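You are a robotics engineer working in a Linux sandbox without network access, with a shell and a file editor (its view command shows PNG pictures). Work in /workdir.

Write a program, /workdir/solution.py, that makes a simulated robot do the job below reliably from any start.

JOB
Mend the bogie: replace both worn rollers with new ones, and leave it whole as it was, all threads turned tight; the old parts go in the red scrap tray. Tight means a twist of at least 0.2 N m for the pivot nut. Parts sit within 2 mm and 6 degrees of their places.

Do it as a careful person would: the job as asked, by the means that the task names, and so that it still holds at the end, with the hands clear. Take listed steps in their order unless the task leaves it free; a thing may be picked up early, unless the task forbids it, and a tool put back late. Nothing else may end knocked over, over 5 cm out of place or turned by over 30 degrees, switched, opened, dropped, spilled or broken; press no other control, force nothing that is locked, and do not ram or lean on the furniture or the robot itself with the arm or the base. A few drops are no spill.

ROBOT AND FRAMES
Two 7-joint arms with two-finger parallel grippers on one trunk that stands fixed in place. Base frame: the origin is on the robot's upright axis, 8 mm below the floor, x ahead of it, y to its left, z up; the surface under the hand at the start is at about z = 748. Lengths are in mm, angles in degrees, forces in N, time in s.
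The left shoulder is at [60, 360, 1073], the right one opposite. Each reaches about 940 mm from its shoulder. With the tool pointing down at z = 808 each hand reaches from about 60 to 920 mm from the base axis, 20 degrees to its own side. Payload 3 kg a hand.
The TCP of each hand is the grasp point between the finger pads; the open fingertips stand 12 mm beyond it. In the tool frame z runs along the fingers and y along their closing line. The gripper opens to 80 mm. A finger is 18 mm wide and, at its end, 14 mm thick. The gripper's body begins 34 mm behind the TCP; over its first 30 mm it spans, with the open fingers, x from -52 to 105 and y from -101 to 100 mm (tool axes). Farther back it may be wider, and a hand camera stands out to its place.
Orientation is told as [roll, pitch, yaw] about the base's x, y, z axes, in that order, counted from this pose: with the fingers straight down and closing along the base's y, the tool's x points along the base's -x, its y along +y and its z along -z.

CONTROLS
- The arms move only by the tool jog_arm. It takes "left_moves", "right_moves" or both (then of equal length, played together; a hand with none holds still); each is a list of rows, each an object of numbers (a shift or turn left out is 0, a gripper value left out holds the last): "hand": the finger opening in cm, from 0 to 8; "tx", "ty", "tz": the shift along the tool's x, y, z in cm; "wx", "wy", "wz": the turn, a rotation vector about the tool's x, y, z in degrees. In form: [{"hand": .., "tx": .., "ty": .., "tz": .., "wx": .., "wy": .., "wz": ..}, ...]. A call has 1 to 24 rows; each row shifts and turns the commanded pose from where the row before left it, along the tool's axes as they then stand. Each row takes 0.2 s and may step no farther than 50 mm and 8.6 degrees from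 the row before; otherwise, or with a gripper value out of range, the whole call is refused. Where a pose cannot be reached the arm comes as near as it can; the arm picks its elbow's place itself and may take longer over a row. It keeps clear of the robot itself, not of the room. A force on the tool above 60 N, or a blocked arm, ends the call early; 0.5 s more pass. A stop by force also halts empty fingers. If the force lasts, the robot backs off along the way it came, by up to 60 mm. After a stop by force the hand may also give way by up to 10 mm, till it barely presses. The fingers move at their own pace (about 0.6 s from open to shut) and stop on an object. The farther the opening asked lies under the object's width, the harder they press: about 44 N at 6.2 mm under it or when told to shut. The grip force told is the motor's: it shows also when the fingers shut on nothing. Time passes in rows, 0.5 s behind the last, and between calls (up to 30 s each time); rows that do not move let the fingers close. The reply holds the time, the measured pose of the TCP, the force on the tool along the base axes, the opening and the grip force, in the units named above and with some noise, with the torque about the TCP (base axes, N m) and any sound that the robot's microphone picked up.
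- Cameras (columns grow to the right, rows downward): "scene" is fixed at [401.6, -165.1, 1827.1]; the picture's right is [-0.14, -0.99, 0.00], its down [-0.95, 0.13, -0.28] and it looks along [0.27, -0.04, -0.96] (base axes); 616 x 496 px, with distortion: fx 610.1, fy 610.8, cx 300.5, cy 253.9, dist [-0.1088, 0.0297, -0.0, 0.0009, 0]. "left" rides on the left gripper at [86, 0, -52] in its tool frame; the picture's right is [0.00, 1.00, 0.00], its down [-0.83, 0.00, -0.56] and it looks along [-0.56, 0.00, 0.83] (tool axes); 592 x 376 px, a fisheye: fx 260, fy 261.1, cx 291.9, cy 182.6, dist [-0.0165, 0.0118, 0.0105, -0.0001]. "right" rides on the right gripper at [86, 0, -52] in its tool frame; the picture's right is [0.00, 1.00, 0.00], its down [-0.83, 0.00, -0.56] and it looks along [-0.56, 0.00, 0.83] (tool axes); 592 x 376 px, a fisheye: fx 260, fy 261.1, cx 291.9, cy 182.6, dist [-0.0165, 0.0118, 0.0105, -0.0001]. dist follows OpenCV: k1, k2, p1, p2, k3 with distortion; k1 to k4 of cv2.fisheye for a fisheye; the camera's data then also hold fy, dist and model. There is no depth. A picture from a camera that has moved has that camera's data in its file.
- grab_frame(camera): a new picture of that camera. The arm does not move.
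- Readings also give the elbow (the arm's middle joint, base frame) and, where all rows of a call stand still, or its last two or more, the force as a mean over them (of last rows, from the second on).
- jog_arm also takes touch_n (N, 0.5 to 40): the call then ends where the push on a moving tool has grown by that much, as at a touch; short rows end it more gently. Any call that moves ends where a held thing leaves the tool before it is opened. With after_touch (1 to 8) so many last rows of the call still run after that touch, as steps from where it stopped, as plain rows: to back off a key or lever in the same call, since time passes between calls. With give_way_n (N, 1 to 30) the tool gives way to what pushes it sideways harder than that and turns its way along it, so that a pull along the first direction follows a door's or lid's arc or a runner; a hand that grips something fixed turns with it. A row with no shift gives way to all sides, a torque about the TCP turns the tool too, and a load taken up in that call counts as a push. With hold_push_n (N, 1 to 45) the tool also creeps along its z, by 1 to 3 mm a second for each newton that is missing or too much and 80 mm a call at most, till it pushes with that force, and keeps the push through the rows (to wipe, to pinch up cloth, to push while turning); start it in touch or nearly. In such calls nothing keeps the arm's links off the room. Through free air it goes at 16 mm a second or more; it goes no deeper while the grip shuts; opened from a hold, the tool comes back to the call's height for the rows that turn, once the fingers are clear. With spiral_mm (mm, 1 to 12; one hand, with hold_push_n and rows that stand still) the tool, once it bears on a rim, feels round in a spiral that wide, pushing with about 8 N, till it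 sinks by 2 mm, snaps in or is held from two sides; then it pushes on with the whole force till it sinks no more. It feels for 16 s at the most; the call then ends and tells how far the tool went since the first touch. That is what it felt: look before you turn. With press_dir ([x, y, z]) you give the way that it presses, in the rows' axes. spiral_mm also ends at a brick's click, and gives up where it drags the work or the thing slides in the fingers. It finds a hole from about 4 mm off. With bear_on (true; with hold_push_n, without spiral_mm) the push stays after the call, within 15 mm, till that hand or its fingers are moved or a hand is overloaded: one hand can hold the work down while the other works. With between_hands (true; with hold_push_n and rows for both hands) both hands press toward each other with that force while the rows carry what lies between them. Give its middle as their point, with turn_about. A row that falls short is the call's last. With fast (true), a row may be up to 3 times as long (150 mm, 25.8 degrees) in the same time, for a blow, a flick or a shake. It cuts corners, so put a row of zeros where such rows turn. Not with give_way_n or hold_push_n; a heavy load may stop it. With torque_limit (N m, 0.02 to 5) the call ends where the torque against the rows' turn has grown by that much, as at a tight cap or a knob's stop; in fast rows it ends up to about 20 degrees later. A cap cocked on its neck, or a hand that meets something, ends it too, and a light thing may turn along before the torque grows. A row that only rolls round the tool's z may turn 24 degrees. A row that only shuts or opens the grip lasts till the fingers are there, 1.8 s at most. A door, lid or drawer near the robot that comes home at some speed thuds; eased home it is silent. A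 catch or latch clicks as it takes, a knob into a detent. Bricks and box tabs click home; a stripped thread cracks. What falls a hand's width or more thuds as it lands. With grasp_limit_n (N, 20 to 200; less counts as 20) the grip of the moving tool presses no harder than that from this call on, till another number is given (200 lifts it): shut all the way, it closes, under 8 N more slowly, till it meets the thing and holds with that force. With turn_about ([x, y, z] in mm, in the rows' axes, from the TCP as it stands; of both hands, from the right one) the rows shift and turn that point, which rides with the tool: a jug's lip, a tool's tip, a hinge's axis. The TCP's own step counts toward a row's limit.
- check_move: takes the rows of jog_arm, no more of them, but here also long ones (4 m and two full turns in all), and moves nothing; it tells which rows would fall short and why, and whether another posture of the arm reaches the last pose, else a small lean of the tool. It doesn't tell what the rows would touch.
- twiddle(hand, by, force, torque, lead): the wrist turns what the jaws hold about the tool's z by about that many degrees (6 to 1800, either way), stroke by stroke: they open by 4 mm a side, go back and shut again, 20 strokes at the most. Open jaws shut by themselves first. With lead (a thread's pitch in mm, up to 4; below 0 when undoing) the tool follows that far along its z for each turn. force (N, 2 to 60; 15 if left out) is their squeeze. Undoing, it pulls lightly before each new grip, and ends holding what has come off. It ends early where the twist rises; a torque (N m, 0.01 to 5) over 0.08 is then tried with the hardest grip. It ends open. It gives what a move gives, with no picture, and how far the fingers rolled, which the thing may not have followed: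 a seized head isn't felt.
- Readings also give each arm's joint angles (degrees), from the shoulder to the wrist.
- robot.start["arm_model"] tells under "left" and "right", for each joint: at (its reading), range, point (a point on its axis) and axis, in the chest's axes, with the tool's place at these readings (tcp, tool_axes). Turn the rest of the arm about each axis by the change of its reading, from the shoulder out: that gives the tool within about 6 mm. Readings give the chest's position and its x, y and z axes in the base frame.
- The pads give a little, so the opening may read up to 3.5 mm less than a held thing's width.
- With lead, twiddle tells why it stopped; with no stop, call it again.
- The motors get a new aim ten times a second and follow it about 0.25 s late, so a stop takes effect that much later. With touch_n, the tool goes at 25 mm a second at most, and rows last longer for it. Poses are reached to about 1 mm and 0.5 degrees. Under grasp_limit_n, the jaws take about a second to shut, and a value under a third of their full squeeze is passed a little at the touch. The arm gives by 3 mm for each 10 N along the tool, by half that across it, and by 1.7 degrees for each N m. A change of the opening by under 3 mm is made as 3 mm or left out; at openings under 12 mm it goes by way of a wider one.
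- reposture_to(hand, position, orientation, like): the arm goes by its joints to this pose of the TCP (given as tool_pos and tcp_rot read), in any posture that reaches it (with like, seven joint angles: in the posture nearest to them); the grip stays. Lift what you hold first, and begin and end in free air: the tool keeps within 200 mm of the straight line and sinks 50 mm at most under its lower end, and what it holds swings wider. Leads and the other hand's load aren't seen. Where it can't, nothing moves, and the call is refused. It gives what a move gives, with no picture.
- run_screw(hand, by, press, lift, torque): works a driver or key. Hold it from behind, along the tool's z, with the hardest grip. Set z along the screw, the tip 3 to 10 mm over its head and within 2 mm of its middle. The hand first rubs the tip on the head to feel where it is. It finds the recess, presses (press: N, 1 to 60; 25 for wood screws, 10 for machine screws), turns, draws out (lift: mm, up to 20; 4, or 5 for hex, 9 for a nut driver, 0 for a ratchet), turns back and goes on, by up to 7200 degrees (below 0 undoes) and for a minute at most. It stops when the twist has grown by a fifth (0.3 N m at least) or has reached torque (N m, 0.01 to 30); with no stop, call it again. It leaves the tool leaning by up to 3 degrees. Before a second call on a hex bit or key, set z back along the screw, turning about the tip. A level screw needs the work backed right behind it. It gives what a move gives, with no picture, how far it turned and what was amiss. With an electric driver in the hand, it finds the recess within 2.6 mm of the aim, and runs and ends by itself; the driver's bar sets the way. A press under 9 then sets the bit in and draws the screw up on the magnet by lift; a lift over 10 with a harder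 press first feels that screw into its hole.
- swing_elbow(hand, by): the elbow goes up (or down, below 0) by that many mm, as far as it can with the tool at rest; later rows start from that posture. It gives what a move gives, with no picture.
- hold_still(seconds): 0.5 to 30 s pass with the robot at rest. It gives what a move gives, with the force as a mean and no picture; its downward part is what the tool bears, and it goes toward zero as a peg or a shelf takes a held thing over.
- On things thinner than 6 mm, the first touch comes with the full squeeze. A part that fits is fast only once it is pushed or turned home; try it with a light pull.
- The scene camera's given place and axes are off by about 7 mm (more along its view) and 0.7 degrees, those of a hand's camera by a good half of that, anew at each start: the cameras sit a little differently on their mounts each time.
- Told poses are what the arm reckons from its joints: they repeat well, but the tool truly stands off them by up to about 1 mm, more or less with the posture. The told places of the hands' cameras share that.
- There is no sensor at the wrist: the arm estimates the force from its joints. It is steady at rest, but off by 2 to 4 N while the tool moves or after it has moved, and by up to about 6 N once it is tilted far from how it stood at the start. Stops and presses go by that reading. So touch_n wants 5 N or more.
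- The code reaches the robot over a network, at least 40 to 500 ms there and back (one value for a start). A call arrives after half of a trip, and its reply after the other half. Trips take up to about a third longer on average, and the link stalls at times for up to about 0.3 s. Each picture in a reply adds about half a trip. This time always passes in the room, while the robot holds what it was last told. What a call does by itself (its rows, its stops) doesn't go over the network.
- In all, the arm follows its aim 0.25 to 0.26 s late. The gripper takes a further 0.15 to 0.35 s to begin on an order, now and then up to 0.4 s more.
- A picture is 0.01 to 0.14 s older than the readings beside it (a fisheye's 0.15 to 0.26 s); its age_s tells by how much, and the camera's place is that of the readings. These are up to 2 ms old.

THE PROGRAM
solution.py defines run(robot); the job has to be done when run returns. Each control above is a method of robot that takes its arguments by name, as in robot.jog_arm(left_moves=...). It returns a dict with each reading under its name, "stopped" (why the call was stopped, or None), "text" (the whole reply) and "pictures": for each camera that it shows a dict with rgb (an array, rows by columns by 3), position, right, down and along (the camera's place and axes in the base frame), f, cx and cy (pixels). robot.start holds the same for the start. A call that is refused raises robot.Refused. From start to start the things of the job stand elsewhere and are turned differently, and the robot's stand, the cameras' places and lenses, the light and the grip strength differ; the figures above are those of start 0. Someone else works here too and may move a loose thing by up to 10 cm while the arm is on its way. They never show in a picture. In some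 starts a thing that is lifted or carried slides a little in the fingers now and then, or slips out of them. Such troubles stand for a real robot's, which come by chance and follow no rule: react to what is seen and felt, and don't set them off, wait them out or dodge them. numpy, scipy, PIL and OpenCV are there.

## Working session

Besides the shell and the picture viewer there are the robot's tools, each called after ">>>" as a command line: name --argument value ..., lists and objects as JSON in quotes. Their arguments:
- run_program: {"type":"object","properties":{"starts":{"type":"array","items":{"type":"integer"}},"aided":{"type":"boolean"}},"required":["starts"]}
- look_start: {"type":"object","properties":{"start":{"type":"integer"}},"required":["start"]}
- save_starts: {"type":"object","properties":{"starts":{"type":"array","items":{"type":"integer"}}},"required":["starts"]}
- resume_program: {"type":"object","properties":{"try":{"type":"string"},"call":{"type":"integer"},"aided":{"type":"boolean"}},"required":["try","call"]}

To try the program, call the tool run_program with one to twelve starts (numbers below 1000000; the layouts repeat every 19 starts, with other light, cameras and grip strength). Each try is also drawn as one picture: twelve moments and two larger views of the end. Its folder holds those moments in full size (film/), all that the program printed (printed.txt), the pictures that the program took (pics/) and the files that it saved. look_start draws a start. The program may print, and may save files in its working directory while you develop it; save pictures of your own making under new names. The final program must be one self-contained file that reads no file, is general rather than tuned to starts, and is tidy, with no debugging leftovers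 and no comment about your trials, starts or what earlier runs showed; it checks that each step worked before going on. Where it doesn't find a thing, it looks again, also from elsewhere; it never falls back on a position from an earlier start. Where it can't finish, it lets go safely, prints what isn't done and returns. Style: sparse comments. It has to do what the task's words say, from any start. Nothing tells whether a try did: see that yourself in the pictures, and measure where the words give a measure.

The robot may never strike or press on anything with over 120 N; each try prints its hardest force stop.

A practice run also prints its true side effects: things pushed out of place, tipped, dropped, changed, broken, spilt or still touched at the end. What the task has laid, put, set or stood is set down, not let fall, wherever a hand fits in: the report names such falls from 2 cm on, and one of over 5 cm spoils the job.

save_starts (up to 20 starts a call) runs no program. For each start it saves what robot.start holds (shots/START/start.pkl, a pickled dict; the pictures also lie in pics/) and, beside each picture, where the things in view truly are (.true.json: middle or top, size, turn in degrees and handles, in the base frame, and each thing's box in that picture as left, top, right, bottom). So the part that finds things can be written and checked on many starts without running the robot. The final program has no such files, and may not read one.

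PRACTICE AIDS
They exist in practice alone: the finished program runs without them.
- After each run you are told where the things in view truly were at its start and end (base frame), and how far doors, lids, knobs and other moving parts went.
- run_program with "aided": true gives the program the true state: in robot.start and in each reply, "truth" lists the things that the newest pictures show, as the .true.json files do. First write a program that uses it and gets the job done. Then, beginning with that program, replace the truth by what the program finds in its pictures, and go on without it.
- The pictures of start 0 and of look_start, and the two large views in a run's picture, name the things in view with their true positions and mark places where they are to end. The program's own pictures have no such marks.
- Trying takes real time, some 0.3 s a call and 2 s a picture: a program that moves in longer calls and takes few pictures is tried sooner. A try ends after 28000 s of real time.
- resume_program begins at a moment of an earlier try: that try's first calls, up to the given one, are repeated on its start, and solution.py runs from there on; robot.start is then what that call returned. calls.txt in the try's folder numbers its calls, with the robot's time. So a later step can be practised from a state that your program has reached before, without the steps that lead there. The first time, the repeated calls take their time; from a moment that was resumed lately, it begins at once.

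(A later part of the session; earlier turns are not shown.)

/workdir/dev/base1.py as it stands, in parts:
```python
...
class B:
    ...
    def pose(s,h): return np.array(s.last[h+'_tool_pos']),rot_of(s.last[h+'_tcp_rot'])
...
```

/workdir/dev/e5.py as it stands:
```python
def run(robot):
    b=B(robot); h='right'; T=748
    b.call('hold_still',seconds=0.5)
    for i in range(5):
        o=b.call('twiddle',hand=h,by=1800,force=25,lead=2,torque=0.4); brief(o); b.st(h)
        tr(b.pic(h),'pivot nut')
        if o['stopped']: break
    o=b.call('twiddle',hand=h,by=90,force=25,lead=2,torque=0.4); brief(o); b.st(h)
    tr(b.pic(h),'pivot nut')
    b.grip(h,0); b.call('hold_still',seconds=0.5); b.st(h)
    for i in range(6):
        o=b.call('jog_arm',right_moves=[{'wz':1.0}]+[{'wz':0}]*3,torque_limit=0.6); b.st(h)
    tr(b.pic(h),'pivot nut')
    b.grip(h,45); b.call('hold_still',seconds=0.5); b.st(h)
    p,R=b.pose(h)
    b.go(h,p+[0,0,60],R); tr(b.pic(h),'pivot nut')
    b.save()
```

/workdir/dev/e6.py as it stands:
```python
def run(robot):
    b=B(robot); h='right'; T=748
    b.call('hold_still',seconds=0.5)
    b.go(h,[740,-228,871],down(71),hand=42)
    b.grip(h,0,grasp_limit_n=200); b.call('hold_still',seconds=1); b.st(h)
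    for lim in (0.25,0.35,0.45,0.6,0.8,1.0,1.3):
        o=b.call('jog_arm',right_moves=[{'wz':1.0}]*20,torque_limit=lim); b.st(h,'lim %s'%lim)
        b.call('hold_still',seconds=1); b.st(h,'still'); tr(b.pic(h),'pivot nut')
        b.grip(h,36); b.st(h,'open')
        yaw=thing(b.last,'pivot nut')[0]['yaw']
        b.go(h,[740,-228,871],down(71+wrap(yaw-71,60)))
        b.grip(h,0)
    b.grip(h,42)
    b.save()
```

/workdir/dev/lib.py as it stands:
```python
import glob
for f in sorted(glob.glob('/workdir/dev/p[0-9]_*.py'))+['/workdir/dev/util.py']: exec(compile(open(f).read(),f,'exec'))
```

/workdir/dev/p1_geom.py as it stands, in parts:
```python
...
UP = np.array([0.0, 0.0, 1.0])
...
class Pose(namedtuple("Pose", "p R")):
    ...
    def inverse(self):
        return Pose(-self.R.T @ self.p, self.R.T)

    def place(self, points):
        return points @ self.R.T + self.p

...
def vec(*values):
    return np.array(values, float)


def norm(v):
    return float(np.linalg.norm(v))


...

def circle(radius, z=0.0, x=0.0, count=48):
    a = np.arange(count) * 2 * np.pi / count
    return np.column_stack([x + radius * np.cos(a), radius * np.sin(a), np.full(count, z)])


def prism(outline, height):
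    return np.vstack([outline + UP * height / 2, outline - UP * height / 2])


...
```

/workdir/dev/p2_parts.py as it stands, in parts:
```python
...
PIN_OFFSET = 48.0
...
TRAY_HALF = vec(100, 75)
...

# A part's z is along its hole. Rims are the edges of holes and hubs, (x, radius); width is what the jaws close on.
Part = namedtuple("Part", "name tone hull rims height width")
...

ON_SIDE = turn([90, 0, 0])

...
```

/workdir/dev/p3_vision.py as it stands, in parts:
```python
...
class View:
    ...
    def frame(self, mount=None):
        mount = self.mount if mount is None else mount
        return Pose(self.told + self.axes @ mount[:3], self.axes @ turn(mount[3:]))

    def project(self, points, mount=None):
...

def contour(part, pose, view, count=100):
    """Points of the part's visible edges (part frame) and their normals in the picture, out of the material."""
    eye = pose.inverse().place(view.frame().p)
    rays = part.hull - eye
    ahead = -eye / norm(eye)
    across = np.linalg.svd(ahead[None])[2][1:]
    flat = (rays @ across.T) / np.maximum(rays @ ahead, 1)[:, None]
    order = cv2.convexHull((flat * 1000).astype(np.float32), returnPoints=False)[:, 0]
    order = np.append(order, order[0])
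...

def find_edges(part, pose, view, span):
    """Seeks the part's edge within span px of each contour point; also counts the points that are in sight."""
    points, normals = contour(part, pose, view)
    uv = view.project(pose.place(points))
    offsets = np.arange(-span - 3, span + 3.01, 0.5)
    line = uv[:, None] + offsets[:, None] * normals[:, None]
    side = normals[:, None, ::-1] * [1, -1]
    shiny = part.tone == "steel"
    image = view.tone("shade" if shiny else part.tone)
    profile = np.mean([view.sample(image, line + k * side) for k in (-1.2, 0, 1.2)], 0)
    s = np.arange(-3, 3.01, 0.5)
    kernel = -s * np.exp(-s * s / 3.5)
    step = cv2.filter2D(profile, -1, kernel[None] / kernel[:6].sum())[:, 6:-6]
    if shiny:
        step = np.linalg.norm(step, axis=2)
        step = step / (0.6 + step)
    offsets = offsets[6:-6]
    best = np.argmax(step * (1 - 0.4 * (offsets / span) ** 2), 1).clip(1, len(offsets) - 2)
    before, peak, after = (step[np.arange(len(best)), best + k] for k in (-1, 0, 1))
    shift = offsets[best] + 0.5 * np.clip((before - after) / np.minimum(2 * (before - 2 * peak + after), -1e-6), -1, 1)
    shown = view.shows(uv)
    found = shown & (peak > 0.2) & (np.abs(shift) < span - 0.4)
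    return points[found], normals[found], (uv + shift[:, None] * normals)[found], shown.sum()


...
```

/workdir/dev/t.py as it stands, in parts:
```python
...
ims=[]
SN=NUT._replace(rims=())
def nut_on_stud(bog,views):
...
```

View /workdir/v/a.png

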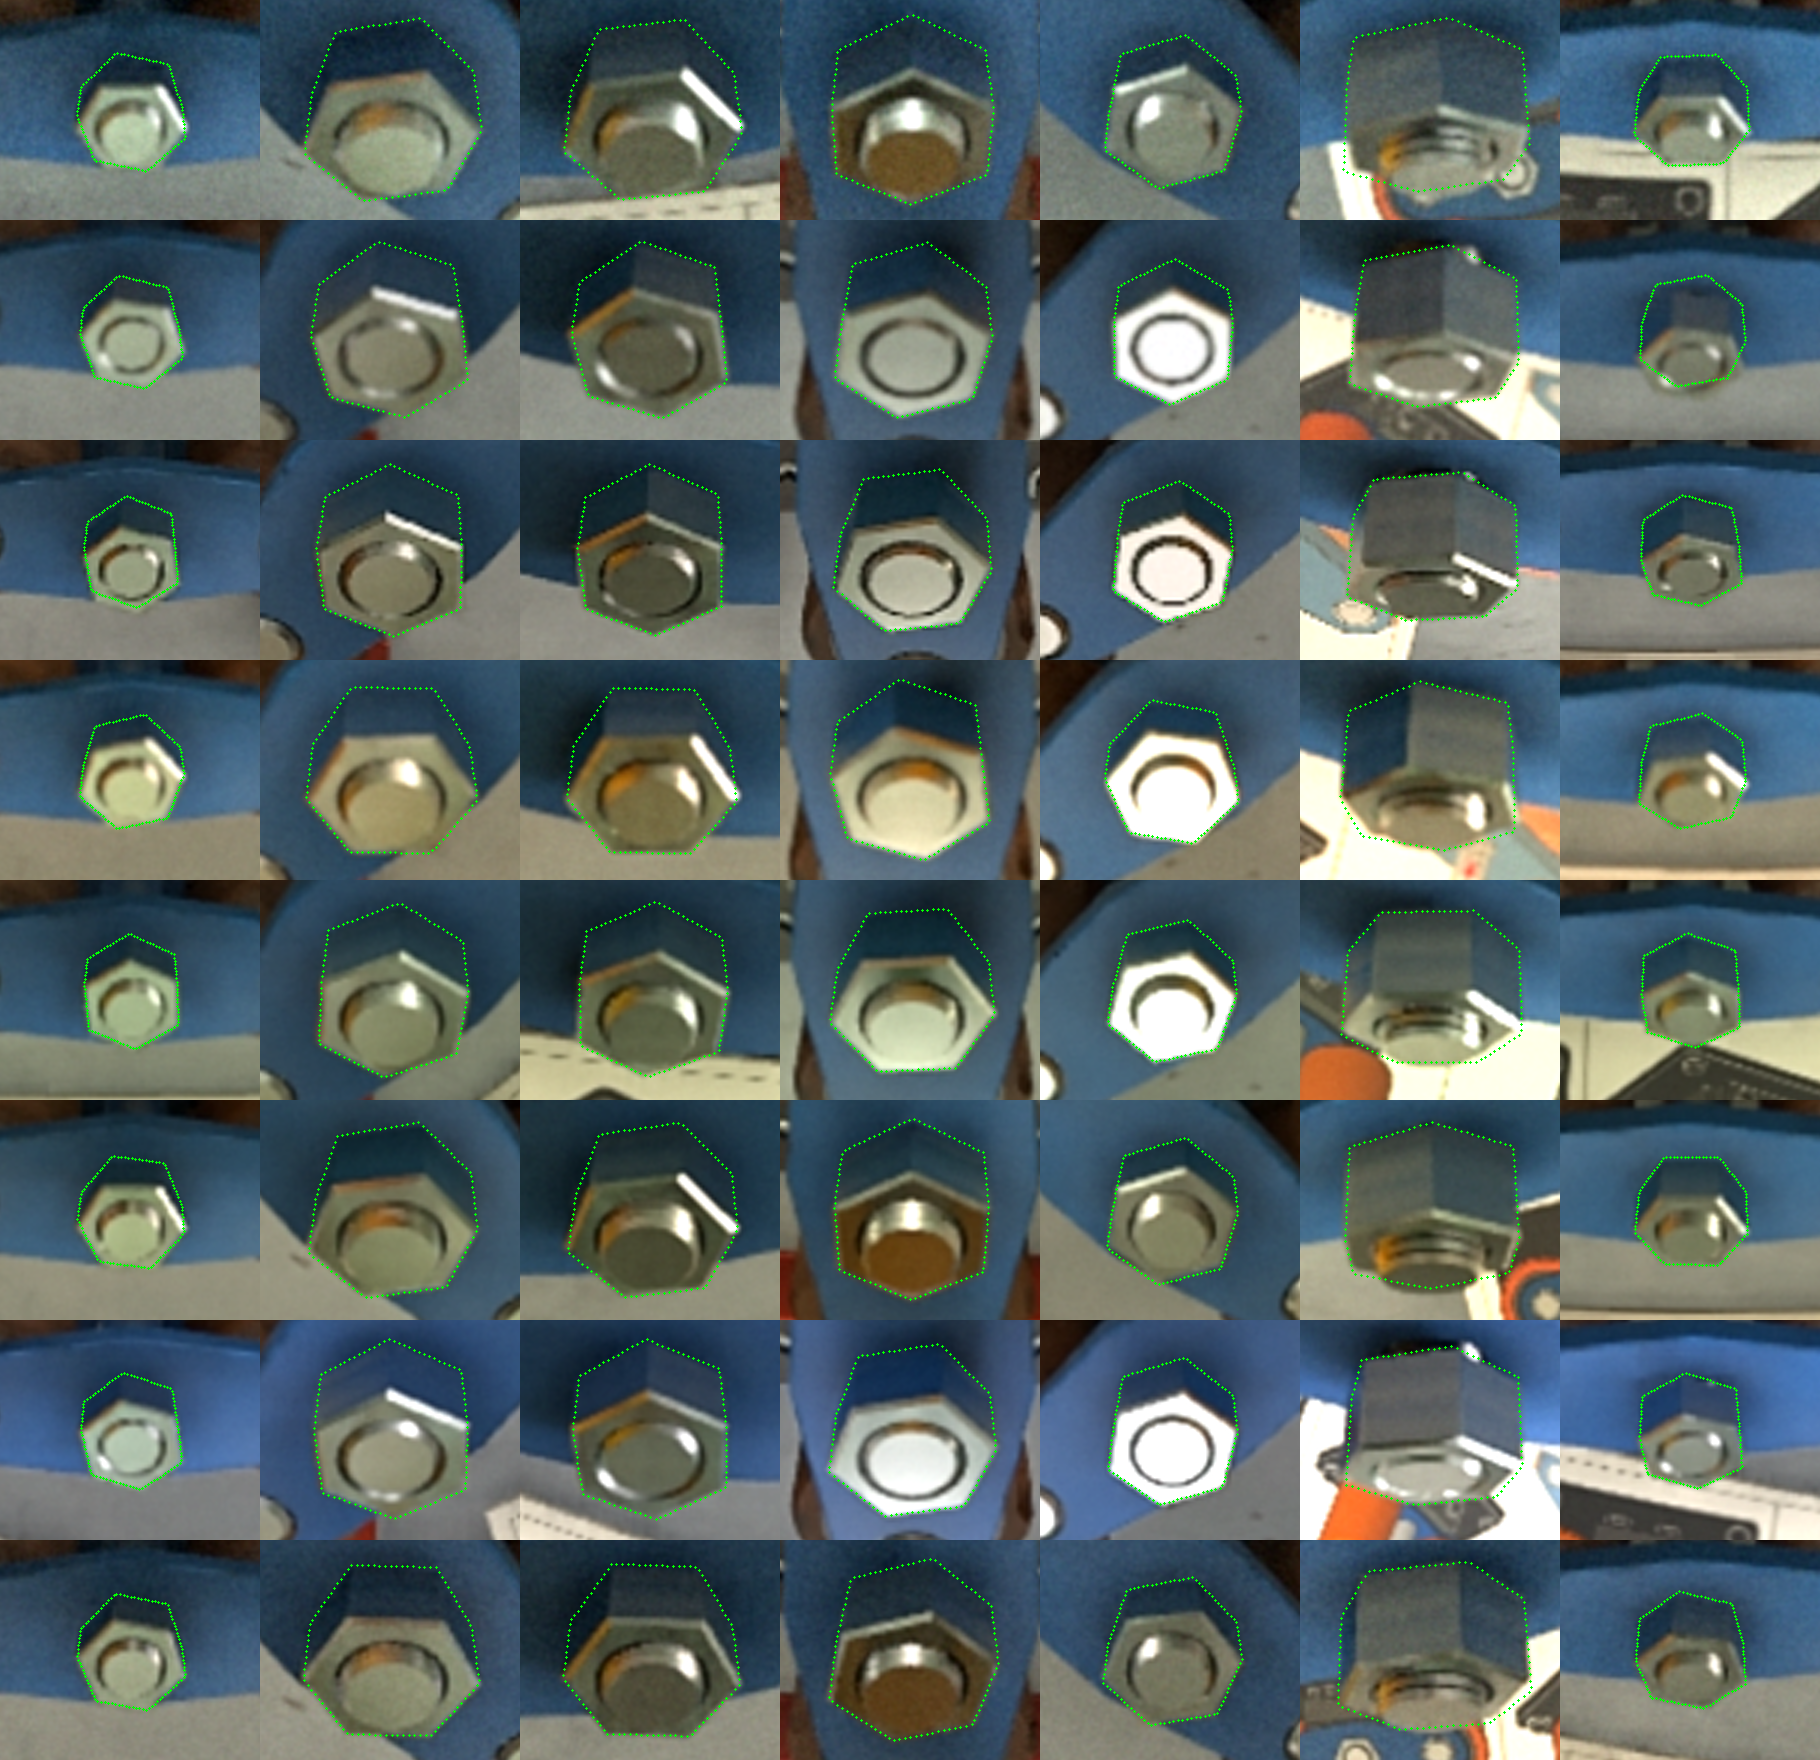

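```bash
cd /workdir; python3 - <<'E'
s=open('dev/p3_vision.py').read()
a=s.index('def contour('); b=s.index('def find_edges')
s=s[:a]+'''def spaced(loop, gauge, count):
    """Points spread along a closed line, evenly as measured on gauge, and the points just after them."""
    loop, gauge = np.vstack([loop, loop[:1]]), np.vstack([gauge, gauge[:1]])
    length = np.append(0, np.cumsum(np.linalg.norm(np.diff(gauge, axis=0), axis=1)))
    return [np.column_stack([np.interp((np.arange(count) + shift) * length[-1] / count, length, c) for c in loop.T])
            for shift in (0.5, 0.6)]


def contour(part, pose, view, count=100):
    """Points of the part's visible edges (part frame) and their normals in the picture, out of the material."""
    eye = pose.inverse().place(view.frame().p)
    rays = part.hull - eye
    ahead = -eye / norm(eye)
    flat = (rays @ np.linalg.svd(ahead[None])[2][1:].T) / np.maximum(rays @ ahead, 1)[:, None]
    order = cv2.convexHull((flat * 1000).astype(np.float32), returnPoints=False)[:, 0]
    loops = [(*spaced(part.hull[order], flat[order], count), 1)]
    if abs(eye[2]) > part.height / 2 + 0.25 * norm(eye):
        for rim in part.rims:
            rim = rim + UP * np.sign(eye[2]) * part.height / 2
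            loops.append((*spaced(rim, rim, int(count * norm(np.ptp(rim, axis=0)) / (3 * part.width)) + 12), -1))
    points, normals = [], []
    for here, onward, sign in loops:
        a, b = view.project(pose.place(here)), view.project(pose.place(onward))
        n = (b - a)[:, ::-1] * [1, -1]
        n /= np.linalg.norm(n, axis=1, keepdims=True) + 1e-12
        points.append(here)
        normals.append(n * sign * np.sign(np.sum(n * (a - a.mean(0)))))
    return np.vstack(points), np.vstack(normals)


'''+s[b:]
open('dev/p3_vision.py','w').write(s)
s=open('dev/p2_parts.py').read()
a=s.index("# A part's z"); b=s.index('ON_SIDE =')
s=s[:a]+'''# A part's z is along its hole. Rims are the edges on its end faces; width is what the jaws close on.
Part = namedtuple("Part", "name tone hull rims height width")
ROLLER_HULL = np.vstack([prism(circle(r), h) for r, h in ((29, 54), (28.2, 58), (26, 60))])
PLATE_OUTLINE = np.vstack([circle(17, -PIN_OFFSET), circle(17, PIN_OFFSET), [[0, 23, 0], [0, -23, 0]]])
TRAY_OUTLINE = np.array([[x, y, 0] for x in (-1, 1) for y in (-1, 1)]) * vec(*TRAY_HALF, 0)
HEXAGON = circle(14.2, count=6)
PLATE = Part("side plate", "blue", prism(PLATE_OUTLINE, 10), [circle(9.7, -PIN_OFFSET), circle(9.7, PIN_OFFSET)], 10, 46)
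NEW = Part("new roller", "orange", ROLLER_HULL, [circle(20)], 60, 58)
WORN = Part("worn roller", "brown", ROLLER_HULL, [], 60, 58)
NUT = Part("pivot nut", "steel", prism(HEXAGON, 15), [0.98 * HEXAGON, circle(8.5)], 15, 25)
TRAY = Part("scrap tray", "red", prism(TRAY_OUTLINE, 36), [], 36, 150)

'''+s[b:]
open('dev/p2_parts.py','w').write(s)
s=open('dev/p1_geom.py').read()
s=s.replace("def circle(radius, z=0.0, x=0.0, count=48):","def circle(radius, x=0.0, count=48):").replace("np.full(count, z)])","np.zeros(count)])")
open('dev/p1_geom.py','w').write(s)
E
sed -i 's/SN=NUT._replace(rims=())/SN=NUT/' dev/t.py; python3 dev/t.py
```

```text
runs/009_start1 -0.5
   6 0.80 (0.79) dz -0.8 dyaw 1.3 0.2s;   7 0.82 (0.76) dz 0.2 dyaw -0.1 0.2s;   8 0.77 (0.73) dz 0.9 dyaw -1.0 0.2s;   9 0.91 (0.80) dz 0.2 dyaw -2.3 0.2s;   10 0.81 (0.72) dz -0.2 dyaw -2.3 0.2s;   11 0.66 (0.62) dz 1.3 dyaw -7.2 0.2s;   12 0.80 (0.76) dz 0.2 dyaw 0.3 0.2s;
runs/009_start10 4.5
   6 0.73 (0.70) dz -3.4 dyaw -5.0 0.2s;   7 0.86 (0.72) dz 0.8 dyaw -0.1 0.2s;   8 0.85 (0.79) dz -0.6 dyaw 1.2 0.2s;   9 0.96 (0.85) dz 0.2 dyaw -1.0 0.2s;   10 0.95 (0.92) dz -0.0 dyaw -2.1 0.2s;   11 0.89 (0.71) dz -1.4 dyaw -2.8 0.2s;   12 0.71 (0.63) dz -1.8 dyaw -10.2 0.2s;
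runs/009_start13 2.5
   6 0.82 (0.78) dz -3.0 dyaw -4.0 0.2s;   7 0.85 (0.75) dz 0.4 dyaw -0.7 0.2s;   8 0.90 (0.84) dz 0.0 dyaw 4.9 0.2s;   9 0.91 (0.90) dz -0.2 dyaw 2.9 0.2s;   10 0.97 (0.70) dz -0.2 dyaw -0.8 0.2s;   11 0.84 (0.83) dz 0.3 dyaw -11.8 0.2s;   12 0.81 (0.70) dz 0.2 dyaw 0.3 0.2s;
runs/009_start17 0.5
   6 0.77 (0.60) dz -0.5 dyaw 2.8 0.2s;   7 0.82 (0.76) dz 0.9 dyaw 1.4 0.2s;   8 0.81 (0.72) dz 0.1 dyaw 0.5 0.2s;   9 0.88 (0.82) dz 0.0 dyaw -0.1 0.2s;   10 0.90 (0.85) dz 0.4 dyaw -2.8 0.2s;   11 0.79 (0.68) dz 0.8 dyaw -1.9 0.2s;   12 0.62 (0.61) dz -0.4 dyaw 4.8 0.2s;
runs/009_start2 0.5
   6 0.92 (0.79) dz -1.4 dyaw -0.9 0.2s;   7 0.80 (0.66) dz -0.1 dyaw -2.6 0.2s;   8 0.78 (0.77) dz 0.5 dyaw 4.8 0.2s;   9 0.82 (0.69) dz -0.3 dyaw 4.1 0.2s;   10 0.91 (0.84) dz -0.0 dyaw 1.8 0.2s;   11 0.74 (0.63) dz 0.3 dyaw -4.3 0.2s;   12 0.87 (0.85) dz -0.4 dyaw -3.6 0.2s;
runs/009_start3 0.5
   6 0.74 (0.74) dz -1.7 dyaw -0.8 0.2s;   7 0.84 (0.80) dz -0.5 dyaw -2.0 0.2s;   8 0.83 (0.70) dz -0.6 dyaw -0.6 0.2s;   9 0.91 (0.85) dz -0.5 dyaw -0.5 0.2s;   10 0.82 (0.76) dz 0.1 dyaw 2.0 0.2s;   11 0.76 (0.71) dz 0.4 dyaw -0.8 0.1s;   12 0.81 (0.77) dz -0.3 dyaw 1.8 0.2s;
runs/009_start5 4.5
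   6 0.83 (0.77) dz -1.6 dyaw 3.2 0.2s;   7 0.76 (0.71) dz -0.2 dyaw 0.2 0.2s;   8 0.80 (0.74) dz -2.0 dyaw -0.1 0.2s;   9 0.91 (0.79) dz -1.1 dyaw -0.5 0.2s;   10 0.94 (0.91) dz -1.8 dyaw 0.8 0.2s;   11 0.79 (0.78) dz -0.8 dyaw -0.3 0.1s;   12 0.73 (0.66) dz -1.7 dyaw -0.4 0.2s;
runs/009_start6 1.5
   6 0.82 (0.74) dz -1.7 dyaw 1.1 0.2s;   7 0.85 (0.76) dz -1.1 dyaw 0.8 0.2s;   8 0.76 (0.74) dz -0.4 dyaw 5.5 0.2s;   9 0.93 (0.77) dz -0.9 dyaw -1.0 0.2s;   10 0.81 (0.68) dz -1.0 dyaw 0.9 0.2s;   11 0.76 (0.72) dz 0.1 dyaw -1.6 0.2s;   12 0.86 (0.84) dz -0.7 dyaw -6.8 0.2s;
```

```bash
cd /workdir; cat dev/e4.py dev/e5.py dev/e6.py | grep -n "twiddle\|spiral\|torque_limit\|grasp_limit"; cut -c1-260 runs/007_start0/printed.txt | tail -40
```

```text
18:            o=b.call('jog_arm',right_moves=[{'tz':0}]*4,hold_push_n=12,spiral_mm=5,press_dir=[float(x) for x in d]); brief(o); b.st(h); tr(b.pic(h),'new roller')
30:        o=b.call('jog_arm',right_moves=[{'tz':0}]*4,hold_push_n=12,spiral_mm=5); brief(o); b.st(h); tr(b.pic(h),'side plate')
38:    o=b.call('jog_arm',right_moves=[{'tz':0}]*4,hold_push_n=10,spiral_mm=4); brief(o); b.st(h); tr(b.pic(h),'pivot nut')
44:        o=b.call('twiddle',hand=h,by=1800,force=25,lead=2,torque=0.4); brief(o); b.st(h)
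47:    o=b.call('twiddle',hand=h,by=90,force=25,lead=2,torque=0.4); brief(o); b.st(h)
51:        o=b.call('jog_arm',right_moves=[{'wz':1.0}]+[{'wz':0}]*3,torque_limit=0.6); b.st(h)
61:    b.grip(h,0,grasp_limit_n=200); b.call('hold_still',seconds=1); b.st(h)
63:        o=b.call('jog_arm',right_moves=[{'wz':1.0}]*20,torque_limit=lim); b.st(h,'lim %s'%lim)
   -> {'stopped': None, 't': 455.5, 'fingers rolled': 1100.0, 'strokes': 7}
2  t 455.5 [739.5, -228.4, 877.4] [0.0, 0.1, -110.6] F [-0.3, 0.7, -0.1] M [-0.11, -0.07, 0.05] w 38.8 0.1 q [26, 39, -18, 92, 15, 50, 113] 
   truth pivot nut [740.0, -228.0, 871.0] 130.0 0
   -> {'stopped': None, 't': 520.1, 'fingers rolled': 900.0, 'strokes': 6}
4  t 520.1 [739.6, -228.3, 871.7] [0.4, 0.9, -111.1] F [-0.9, 1.6, 0.0] M [-0.21, -0.16, 0.06] w 38.8 0.0 q [26, 40, -18, 93, 16, 49, 113] 
   truth pivot nut [740.0, -228.0, 866.0] -51.0 0
   -> {'stopped': 'the twist at the wrist rose to the torque asked for', 't': 580.2, 'fingers rolled': 260.0, 'strokes': 7}
6  t 580.2 [739.3, -227.9, 870.4] [-0.1, -0.4, 128.7] F [-0.1, 1.0, 2.3] M [-0.2, -0.14, 0.09] w 38.8 0.0 q [-10, 42, 25, 92, -21, 51, -106] STOP the twist at the wrist rose to the torque asked for
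   truth pivot nut [740.0, -228.0, 865.0] 131.0 0
   -> {'stopped': None, 't': 590.2, 'fingers rolled': 90.0, 'strokes': 2}
8  t 590.2 [740.3, -228.7, 870.1] [0.3, -0.2, 39.5] F [-0.6, 1.1, 1.5] M [-0.2, -0.09, 0.03] w 38.8 0.1 q [3, 39, 9, 92, -7, 49, -25] 
   truth pivot nut [740.0, -228.0, 865.0] 131.0 0
10 grip 0 t 591.7 [740.0, -228.1, 869.9] [0.2, -0.2, 39.5] F [-2.7, 2.1, 2.3] M [0.02, 0.01, 0.08] w 27.7 43.5 q [3, 39, 9, 93, -7, 49, -24] 
11  t 592.9 [740.0, -228.1, 869.9] [0.2, -0.2, 39.5] F [-2.6, 3.0, 1.5] M [-0.38, -0.34, -0.04] w 27.7 44.1 q [3, 39, 9, 93, -7, 49, -24] 
12  t 594.3 [740.0, -228.1, 869.9] [0.1, -0.2, 38.6] F [-1.4, 0.9, 2.1] M [-0.09, -0.04, 0.18] w 27.7 43.5 q [4, 39, 9, 93, -7, 49, -24] 
13  t 595.8 [740.0, -228.1, 869.9] [0.0, -0.2, 37.7] F [0.0, 0.9, 1.7] M [-0.14, -0.05, 0.21] w 27.7 43.8 q [4, 39, 8, 93, -7, 49, -23] 
14  t 597.2 [740.1, -228.1, 869.9] [0.3, -0.3, 36.6] F [0.5, 3.5, 1.4] M [-0.17, -0.06, 0.18] w 27.7 44.0 q [4, 39, 8, 93, -6, 49, -22] 
15  t 598.7 [739.9, -228.3, 869.9] [0.2, -0.3, 35.5] F [-0.1, 3.5, 2.0] M [-0.14, -0.06, 0.17] w 27.4 44.0 q [4, 39, 8, 93, -6, 49, -21] 
16  t 600.1 [739.7, -228.4, 869.9] [0.1, -0.3, 34.2] F [-0.9, 1.7, 1.6] M [-0.41, -0.24, -0.19] w 27.4 44.1 q [4, 39, 8, 93, -6, 48, -20] 
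17  t 601.6 [739.7, -228.4, 869.9] [0.0, -0.3, 33.6] F [-0.5, 1.6, 1.8] M [-0.16, -0.05, 0.12] w 27.4 43.9 q [4, 39, 8, 93, -6, 48, -19] 
   truth pivot nut [740.0, -228.0, 865.0] 131.0 0
19 grip 45 t 603.1 [739.7, -228.4, 869.9] [0.0, -0.3, 33.5] F [-0.1, 1.3, 1.5] M [-0.19, -0.06, 0.02] w 45.2 0.1 q [4, 39, 8, 93, -6, 48, -19] 
20  t 604.2 [739.7, -228.4, 869.9] [0.0, -0.3, 33.5] F [-0.1, 0.9, 1.7] M [-0.16, -0.05, 0.02] w 45.2 0.1 q [4, 39, 8, 93, -6, 48, -19] 
21 go [ 739.7 -228.4  929.9] t 605.3 [740.4, -229.0, 929.7] [0.1, -0.2, 33.5] F [-0.2, 0.8, 0.6] M [-0.11, -0.1, 0.0] w 45.2 0.0 q [4, 34, 8, 92, -5, 55, -20] 
   truth pivot nut [740.0, -228.0, 865.0] 131.0 0
```

```bash
cd /workdir; cut -c1-330 runs/006_start0/printed.txt | tail -50; cut -c1-230 runs/008_start0/printed.txt | tail -30
```

```text
23 go [831. -90. 850.] t 322.0 [831.0, -89.9, 851.2] [0.1, -14.9, -0.1] F [0.3, 0.6, 1.2] M [-0.06, -0.03, 0.02] w 79.4 0.1 q [20, 59, 0, 64, -7, 44, 25] 
25 go [831. -90. 794.] t 324.2 [830.8, -88.8, 793.5] [0.1, -14.9, -0.3] F [-0.2, -0.8, -0.1] M [0.07, -0.16, 0.05] w 79.4 0.0 q [20, 65, 0, 60, -7, 41, 25] 
27 grip 0 t 326.3 [830.7, -88.8, 793.3] [0.0, -14.9, -0.3] F [-1.2, -0.8, 1.6] M [0.03, -0.03, 0.06] w 58.1 44.0 q [20, 65, 0, 60, -7, 41, 25] 
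29 go [831. -90. 940.] t 328.1 [830.3, -89.4, 939.2] [-0.2, -15.1, 0.2] F [-0.7, 0.2, -2.6] M [-0.01, -0.08, 0.08] w 58.1 44.0 q [20, 51, 0, 64, -7, 51, 24] 
   truth new roller [734.0, -276.0, 816.0] -120.0 0
   truth new roller [831.0, -89.0, 925.0] -111.0 0
31 go [ 748.8 -180.4  940. ] t 331.0 [749.3, -180.0, 940.2] [0.1, -15.2, 44.8] F [0.6, 0.9, -2.3] M [-0.08, 0.12, 0.02] w 58.1 43.8 q [-2, 32, 17, 99, -1, 38, -32] 
32 go [ 748.8 -180.4  910. ] t 332.3 [749.4, -180.7, 909.6] [-0.3, -14.8, 45.4] F [-0.6, 0.6, -0.9] M [-0.02, -0.07, 0.16] w 58.1 44.3 q [-1, 35, 17, 99, -2, 35, -32] 
   truth new roller [734.0, -276.0, 816.0] -120.0 0
   truth new roller [749.0, -180.0, 895.0] -66.0 0
34 go [ 748.8 -180.4  890. ] t 334.1 [749.5, -180.1, 903.4] [-0.2, -14.8, 45.4] F [0.1, 1.1, -0.7] M [0.0, 0.01, 0.23] w 58.1 43.4 q [-1, 35, 16, 99, -3, 34, -32] STOP stopped in row 5 (right hand): the force on the tool changed by as much as was asked; the commanded pose now lies on the row's line, as far along as the tool got
   truth new roller [734.0, -276.0, 816.0] -120.0 0
   truth new roller [750.0, -180.0, 888.0] -66.0 0
   -> {'stopped': 'stopped in row 4 (right hand): it sank and bears again, or is held from two sides; the commanded pose is now the measured one', 't': 341.6, "right joints allow a turn about the tool's z of": [180.0, -210.0], 'the right tool went since the first touch': [-4.1, -0.8, -71.9], 'stopped in row 4 (right hand)': 'it 
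36  t 341.6 [745.5, -180.8, 831.7] [0.0, -14.1, 45.9] F [0.1, -0.9, 0.8] M [0.12, 0.02, 0.21] w 58.1 43.8 q [0, 42, 15, 99, -4, 28, -32] STOP stopped in row 4 (right hand): it sank and bears again, or is held from two sides; the commanded pose is now the measured one
   truth new roller [734.0, -276.0, 816.0] -120.0 0
   truth new roller [746.0, -181.0, 816.0] -65.0 1
38 grip 80 t 343.2 [745.6, -180.8, 831.9] [-0.1, -14.1, 45.9] F [-0.2, -1.2, 2.8] M [0.13, -0.02, 0.18] w 80.2 0.1 q [0, 42, 15, 99, -4, 28, -32] 
   truth new roller [734.0, -276.0, 816.0] -120.0 0
   truth new roller [745.0, -181.0, 816.0] -65.0 0
40 go [ 748.8 -180.4  940. ] t 345.0 [748.7, -180.5, 940.0] [-0.1, -14.8, 45.3] F [0.0, -0.5, 0.3] M [0.12, -0.07, -0.02] w 80.2 0.0 q [-2, 32, 17, 99, -2, 38, -32] 
41 go [ 570. -331.  940.] t 347.2 [569.5, -330.7, 939.3] [-0.2, -0.4, 82.9] F [1.2, 2.5, 1.6] M [-0.18, 0.07, 0.02] w 80.2 0.0 q [-18, 5, 21, 134, -2, 41, -78] 
42 go [ 570. -331.  790.] t 349.4 [569.0, -331.6, 790.3] [0.2, 0.2, 82.7] F [2.1, -0.7, 1.8] M [0.06, 0.24, 0.0] w 80.2 0.0 q [-13, 26, 14, 134, -16, 22, -68] 
43 go [ 570. -331.  762.] t 350.7 [570.9, -331.2, 761.7] [0.3, 0.2, 83.2] F [1.1, 0.0, 2.6] M [-0.04, 0.12, 0.13] w 80.2 0.1 q [-11, 30, 12, 132, -18, 20, -67] 
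44 grip 0 t 352.9 [569.8, -330.7, 762.3] [0.2, -0.1, 83.3] F [0.4, 0.4, 1.5] M [-0.03, -0.02, 0.08] w 45.6 42.3 q [-12, 30, 12, 132, -18, 19, -67] 
46 go [ 570. -331.  930.] t 355.0 [569.6, -331.4, 929.8] [0.2, -0.1, 82.8] F [-1.6, 0.9, -3.3] M [-0.07, -0.14, 0.01] w 45.6 43.5 q [-19, 6, 22, 134, -3, 40, -77] 
47 go [ 741.5 -227.   930. ] t 356.8 [742.3, -226.3, 931.0] [-0.4, 0.4, 82.8] F [-0.4, -0.3, -2.7] M [-0.1, -0.19, 0.04] w 45.6 43.3 q [-5, 36, 20, 91, -14, 56, -63] 
48 go [ 741.5 -227.   897. ] t 358.1 [741.1, -226.3, 897.0] [0.0, -0.2, 84.5] F [1.2, 1.7, -0.7] M [-0.05, -0.01, 0.15] w 45.6 43.4 q [-5, 38, 20, 92, -15, 53, -65] 
   truth side plate [741.0, -227.0, 888.0] -95.0 0
50 go [ 741.5 -227.   855. ] t 360.0 [740.8, -227.6, 888.0] [0.1, -0.2, 84.5] F [1.6, 2.2, -0.2] M [-0.12, 0.14, 0.15] w 45.6 42.9 q [-5, 39, 20, 92, -15, 52, -65] STOP stopped in row 5 (right hand): the force on the tool changed by as much as was asked; the commanded pose now lies on the row's line, as far along as the tool got
   truth side plate [741.0, -228.0, 879.0] -95.0 0
   -> {'stopped': 'stopped in row 4 (right hand): it sank and bears again, or is held from two sides; the commanded pose is now the measured one', 't': 364.0, "right joints allow a turn about the tool's z of": [210.0, -160.0], 'the right tool went since the first touch': [-0.9, -0.9, -27.1], 'stopped in row 4 (right hand)': 'it 
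52  t 364.0 [739.6, -228.5, 860.6] [0.0, -0.3, 84.1] F [0.2, 2.1, 1.1] M [-0.17, 0.11, 0.12] w 45.2 43.0 q [-5, 41, 19, 92, -16, 49, -64] STOP stopped in row 4 (right hand): it sank and bears again, or is held from two sides; the commanded pose is now the measured one
   truth side plate [740.0, -229.0, 852.0] -97.0 0
54 grip 70 t 365.5 [739.7, -228.5, 860.7] [0.0, -0.3, 84.1] F [0.8, 2.0, 2.5] M [-0.17, 0.15, 0.12] w 70.3 0.1 q [-5, 41, 19, 92, -16, 49, -64] 
   truth side plate [740.0, -229.0, 852.0] -97.0 0
56 go [ 740. -228.  930.] t 367.0 [739.8, -228.0, 930.0] [-0.1, 0.2, 83.1] F [0.4, 0.7, 0.1] M [-0.14, 0.01, -0.14] w 70.3 0.0 q [-5, 35, 20, 92, -14, 56, -64] 
57 go [ 570. -201.  930.] t 370.1 [569.9, -200.8, 929.8] [0.4, 0.0, -0.2] F [0.7, -0.6, 0.2] M [0.21, 0.11, 0.07] w 50.5 0.0 q [5, 9, 12, 130, -2, 41, 19] 
58 go [ 570. -201.  790.] t 371.6 [570.6, -201.0, 789.9] [-0.3, 0.1, 0.2] F [0.0, 0.1, 0.2] M [-0.04, -0.06, 0.09] w 50.5 0.1 q [8, 28, 8, 129, -10, 24, 24] 
59 go [ 570. -201.  762.] t 372.9 [570.1, -201.3, 762.7] [0.2, 0.0, -0.2] F [-0.4, 0.2, 1.0] M [-0.04, -0.11, 0.1] w 50.5 0.1 q [9, 32, 7, 128, -10, 21, 25] 
60 grip 0 t 374.6 [569.9, -201.5, 762.4] [0.2, 0.0, -0.2] F [0.1, 0.1, 1.4] M [-0.05, -0.06, 0.09] w 24.7 44.6 q [9, 32, 7, 128, -10, 21, 25] 
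62 go [ 570. -201.  930.] t 376.7 [569.2, -200.7, 929.7] [-0.2, 0.0, 0.3] F [1.3, -0.4, -0.5] M [-0.02, 0.13, -0.02] w 24.7 43.9 q [6, 9, 12, 130, -3, 41, 20] 
63 go [ 740. -228.  930.] t 379.8 [740.8, -228.9, 930.6] [-0.3, 0.0, 89.7] F [-0.6, 1.1, 1.9] M [-0.27, -0.04, -0.08] w 24.7 44.2 q [-6, 35, 20, 92, -14, 55, -71] 
64 go [ 741.  -226.5  897. ] t 381.2 [740.2, -226.2, 896.3] [0.2, -0.1, 90.1] F [-0.7, 0.5, 1.6] M [-0.11, -0.11, 0.14] w 24.7 43.7 q [-5, 38, 19, 92, -15, 53, -70] 
   truth pivot nut [740.0, -226.0, 890.0] 150.0 0
66 go [ 741.  -226.5  875. ] t 383.1 [740.6, -227.4, 889.5] [0.2, 0.0, 90.0] F [-2.0, -1.1, 3.0] M [-0.11, -0.06, 0.13] w 24.7 43.9 q [-5, 39, 19, 92, -15, 52, -70] STOP stopped in row 5 (right hand): the force on the tool changed by as much as was asked; the commanded pose now lies on the row's line, as far along as the tool go
   truth pivot nut [740.0, -227.0, 883.0] 150.0 0
   -> {'stopped': 'stopped in row 4 (right hand): it sank and bears again, or is held from two sides; the commanded pose is now the measured one', 't': 385.9, "right joints allow a turn about the tool's z of": [220.0, -150.0], 'the right tool went since the first touch': [-0.9, -1.3, -5.7], 'stopped in row 4 (right hand)': 'it s
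68  t 385.9 [739.6, -229.1, 883.5] [0.1, -0.1, 90.1] F [-0.8, 0.0, 3.2] M [-0.11, -0.1, 0.16] w 24.3 43.8 q [-5, 39, 19, 92, -15, 51, -71] STOP stopped in row 4 (right hand): it sank and bears again, or is held from two sides; the commanded pose is now the measured one
   truth pivot nut [740.0, -228.0, 877.0] 151.0 0
22 grip 0 t 606.3 [739.7, -228.3, 871.1] [0.1, -0.2, 70.8] F [1.0, -0.2, 1.2] M [-0.16, -0.05, -0.1] w 24.7 43.8 q [-1, 40, 15, 93, -12, 49, -53] 
23 lim 0.6 t 612.2 [739.8, -228.2, 870.9] [0.0, -0.2, 51.8] F [0.7, -0.2, 1.6] M [-0.1, -0.1, 0.4] w 27.0 44.0 q [2, 39, 11, 93, -9, 49, -36] 
24 still t 613.8 [739.9, -228.2, 870.9] [0.0, -0.2, 51.5] F [0.1, -0.8, 1.8] M [0.25, 0.17, 0.52] w 27.0 43.9 q [2, 39, 11, 93, -9, 49, -35] 
   truth pivot nut [740.0, -228.0, 865.0] 131.0 0
26 grip 36 t 615.6 [739.9, -228.1, 871.0] [0.0, -0.2, 51.0] F [0.4, 0.0, 1.5] M [0.06, 0.07, 0.1] w 36.1 0.0 q [2, 39, 11, 93, -9, 49, -35] 
26 open t 615.6 [739.9, -228.1, 871.0] [0.0, -0.2, 51.0] F [0.4, 0.0, 1.5] M [0.06, 0.07, 0.1] w 36.1 0.0 q [2, 39, 11, 93, -9, 49, -35] 
27 go [ 740. -228.  871.] t 616.9 [739.9, -228.4, 870.9] [0.0, -0.1, 71.2] F [0.7, 1.4, 1.8] M [-0.17, 0.1, 0.01] w 36.1 0.1 q [-1, 40, 15, 92, -12, 49, -53] 
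28 grip 0 t 618.1 [739.6, -228.5, 871.7] [0.0, -0.1, 71.1] F [1.1, 1.3, 1.9] M [-0.13, 0.48, 0.01] w 24.3 44.1 q [-1, 39, 15, 93, -12, 50, -53] 
29 lim 0.8 t 624.4 [739.8, -228.3, 871.8] [0.1, 0.2, 51.7] F [1.2, 2.4, 4.2] M [-0.16, 0.17, 0.57] w 27.0 44.3 q [2, 39, 11, 92, -9, 50, -35] 
30 still t 626.0 [739.8, -228.3, 871.8] [0.0, 0.2, 51.5] F [0.5, 2.7, 4.0] M [-0.46, -0.11, 0.32] w 27.0 43.9 q [2, 39, 11, 92, -9, 50, -35] 
   truth pivot nut [740.0, -228.0, 865.0] 130.0 0
32 grip 36 t 627.9 [739.7, -228.3, 870.9] [0.0, 0.2, 50.9] F [1.5, 2.9, 2.0] M [-0.28, 0.12, 0.13] w 35.7 0.1 q [2, 39, 11, 92, -9, 49, -35] 
32 open t 627.9 [739.7, -228.3, 870.9] [0.0, 0.2, 50.9] F [1.5, 2.9, 2.0] M [-0.28, 0.12, 0.13] w 35.7 0.1 q [2, 39, 11, 92, -9, 49, -35] 
33 go [ 740. -228.  871.] t 629.1 [740.1, -227.8, 871.1] [0.0, 0.2, 70.3] F [1.5, 1.4, 1.8] M [-0.17, 0.11, 0.06] w 35.7 0.0 q [-1, 40, 14, 92, -12, 50, -52] 
34 grip 0 t 630.4 [739.8, -227.7, 870.9] [0.0, 0.2, 70.2] F [0.5, 2.0, 1.5] M [-0.2, -0.22, -0.07] w 24.7 44.3 q [-1, 40, 14, 92, -12, 50, -52] 
35 lim 1.0 t 636.6 [740.1, -227.8, 870.7] [0.0, 0.1, 50.9] F [1.6, 0.5, 1.4] M [-0.21, 0.05, 0.43] w 27.0 43.7 q [2, 39, 11, 92, -9, 49, -35] 
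36 still t 638.3 [740.1, -227.8, 870.7] [0.0, 0.1, 50.5] F [2.2, 0.9, 1.3] M [-0.24, 0.02, 0.1] w 27.0 44.2 q [2, 39, 11, 92, -9, 49, -34] 
   truth pivot nut [740.0, -228.0, 865.0] 130.0 0
38 grip 36 t 640.1 [740.1, -227.8, 870.8] [0.0, 0.1, 50.0] F [1.2, 0.9, 1.4] M [-0.09, 0.14, -0.02] w 36.1 0.1 q [2, 39, 11, 92, -9, 49, -34] 
38 open t 640.1 [740.1, -227.8, 870.8] [0.0, 0.1, 50.0] F [1.2, 0.9, 1.4] M [-0.09, 0.14, -0.02] w 36.1 0.1 q [2, 39, 11, 92, -9, 49, -34] 
39 go [ 740. -228.  871.] t 641.3 [739.8, -228.0, 871.6] [0.1, -0.2, 70.3] F [1.1, 1.2, 1.1] M [-0.02, 0.22, -0.04] w 36.1 0.0 q [-1, 40, 14, 92, -12, 50, -53] 
40 grip 0 t 642.6 [739.6, -227.9, 871.6] [0.1, -0.1, 70.3] F [-0.1, 1.2, 2.5] M [-0.03, 0.55, 0.01] w 24.3 43.5 q [-1, 40, 14, 92, -12, 50, -52] 
41 lim 1.3 t 648.0 [739.3, -228.4, 872.0] [0.0, -0.2, 51.0] F [0.3, 2.5, 1.7] M [-0.2, 0.19, 0.51] w 27.0 43.9 q [2, 39, 11, 93, -9, 49, -35] 
42 still t 649.7 [739.4, -228.4, 872.0] [0.0, -0.2, 50.7] F [0.1, 2.3, 0.8] M [-0.44, 0.05, 0.2] w 27.0 43.4 q [2, 39, 11, 93, -9, 49, -35] 
   truth pivot nut [740.0, -228.0, 865.0] 129.0 0
44 grip 36 t 651.5 [739.5, -227.6, 871.6] [0.0, -0.2, 50.1] F [0.7, 2.4, 0.7] M [-0.28, 0.1, -0.03] w 35.7 0.0 q [2, 39, 11, 93, -9, 49, -34] 
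44 open t 651.5 [739.5, -227.6, 871.6] [0.0, -0.2, 50.1] F [0.7, 2.4, 0.7] M [-0.28, 0.1, -0.03] w 35.7 0.0 q [2, 39, 11, 93, -9, 49, -34] 
45 go [ 740. -228.  871.] t 652.9 [740.3, -228.5, 870.6] [0.0, -0.1, 68.9] F [1.2, 0.2, 1.9] M [-0.09, 0.22, 0.02] w 35.7 0.1 q [-1, 40, 14, 92, -12, 49, -51] 
46 grip 0 t 653.9 [739.8, -228.0, 870.4] [0.0, -0.1, 69.1] F [-0.9, 0.2, 2.2] M [-0.09, -0.16, -0.1] w 24.7 44.8 q [-1, 40, 14, 92, -12, 49, -51] 
47 grip 42 t 655.0 [741.1, -228.2, 870.5] [0.0, -0.1, 69.1] F [0.1, -0.4, 1.8] M [-0.07, 0.06, 0.02] w 41.4 0.1 q [-1, 40, 14, 92, -12, 50, -51] 
```

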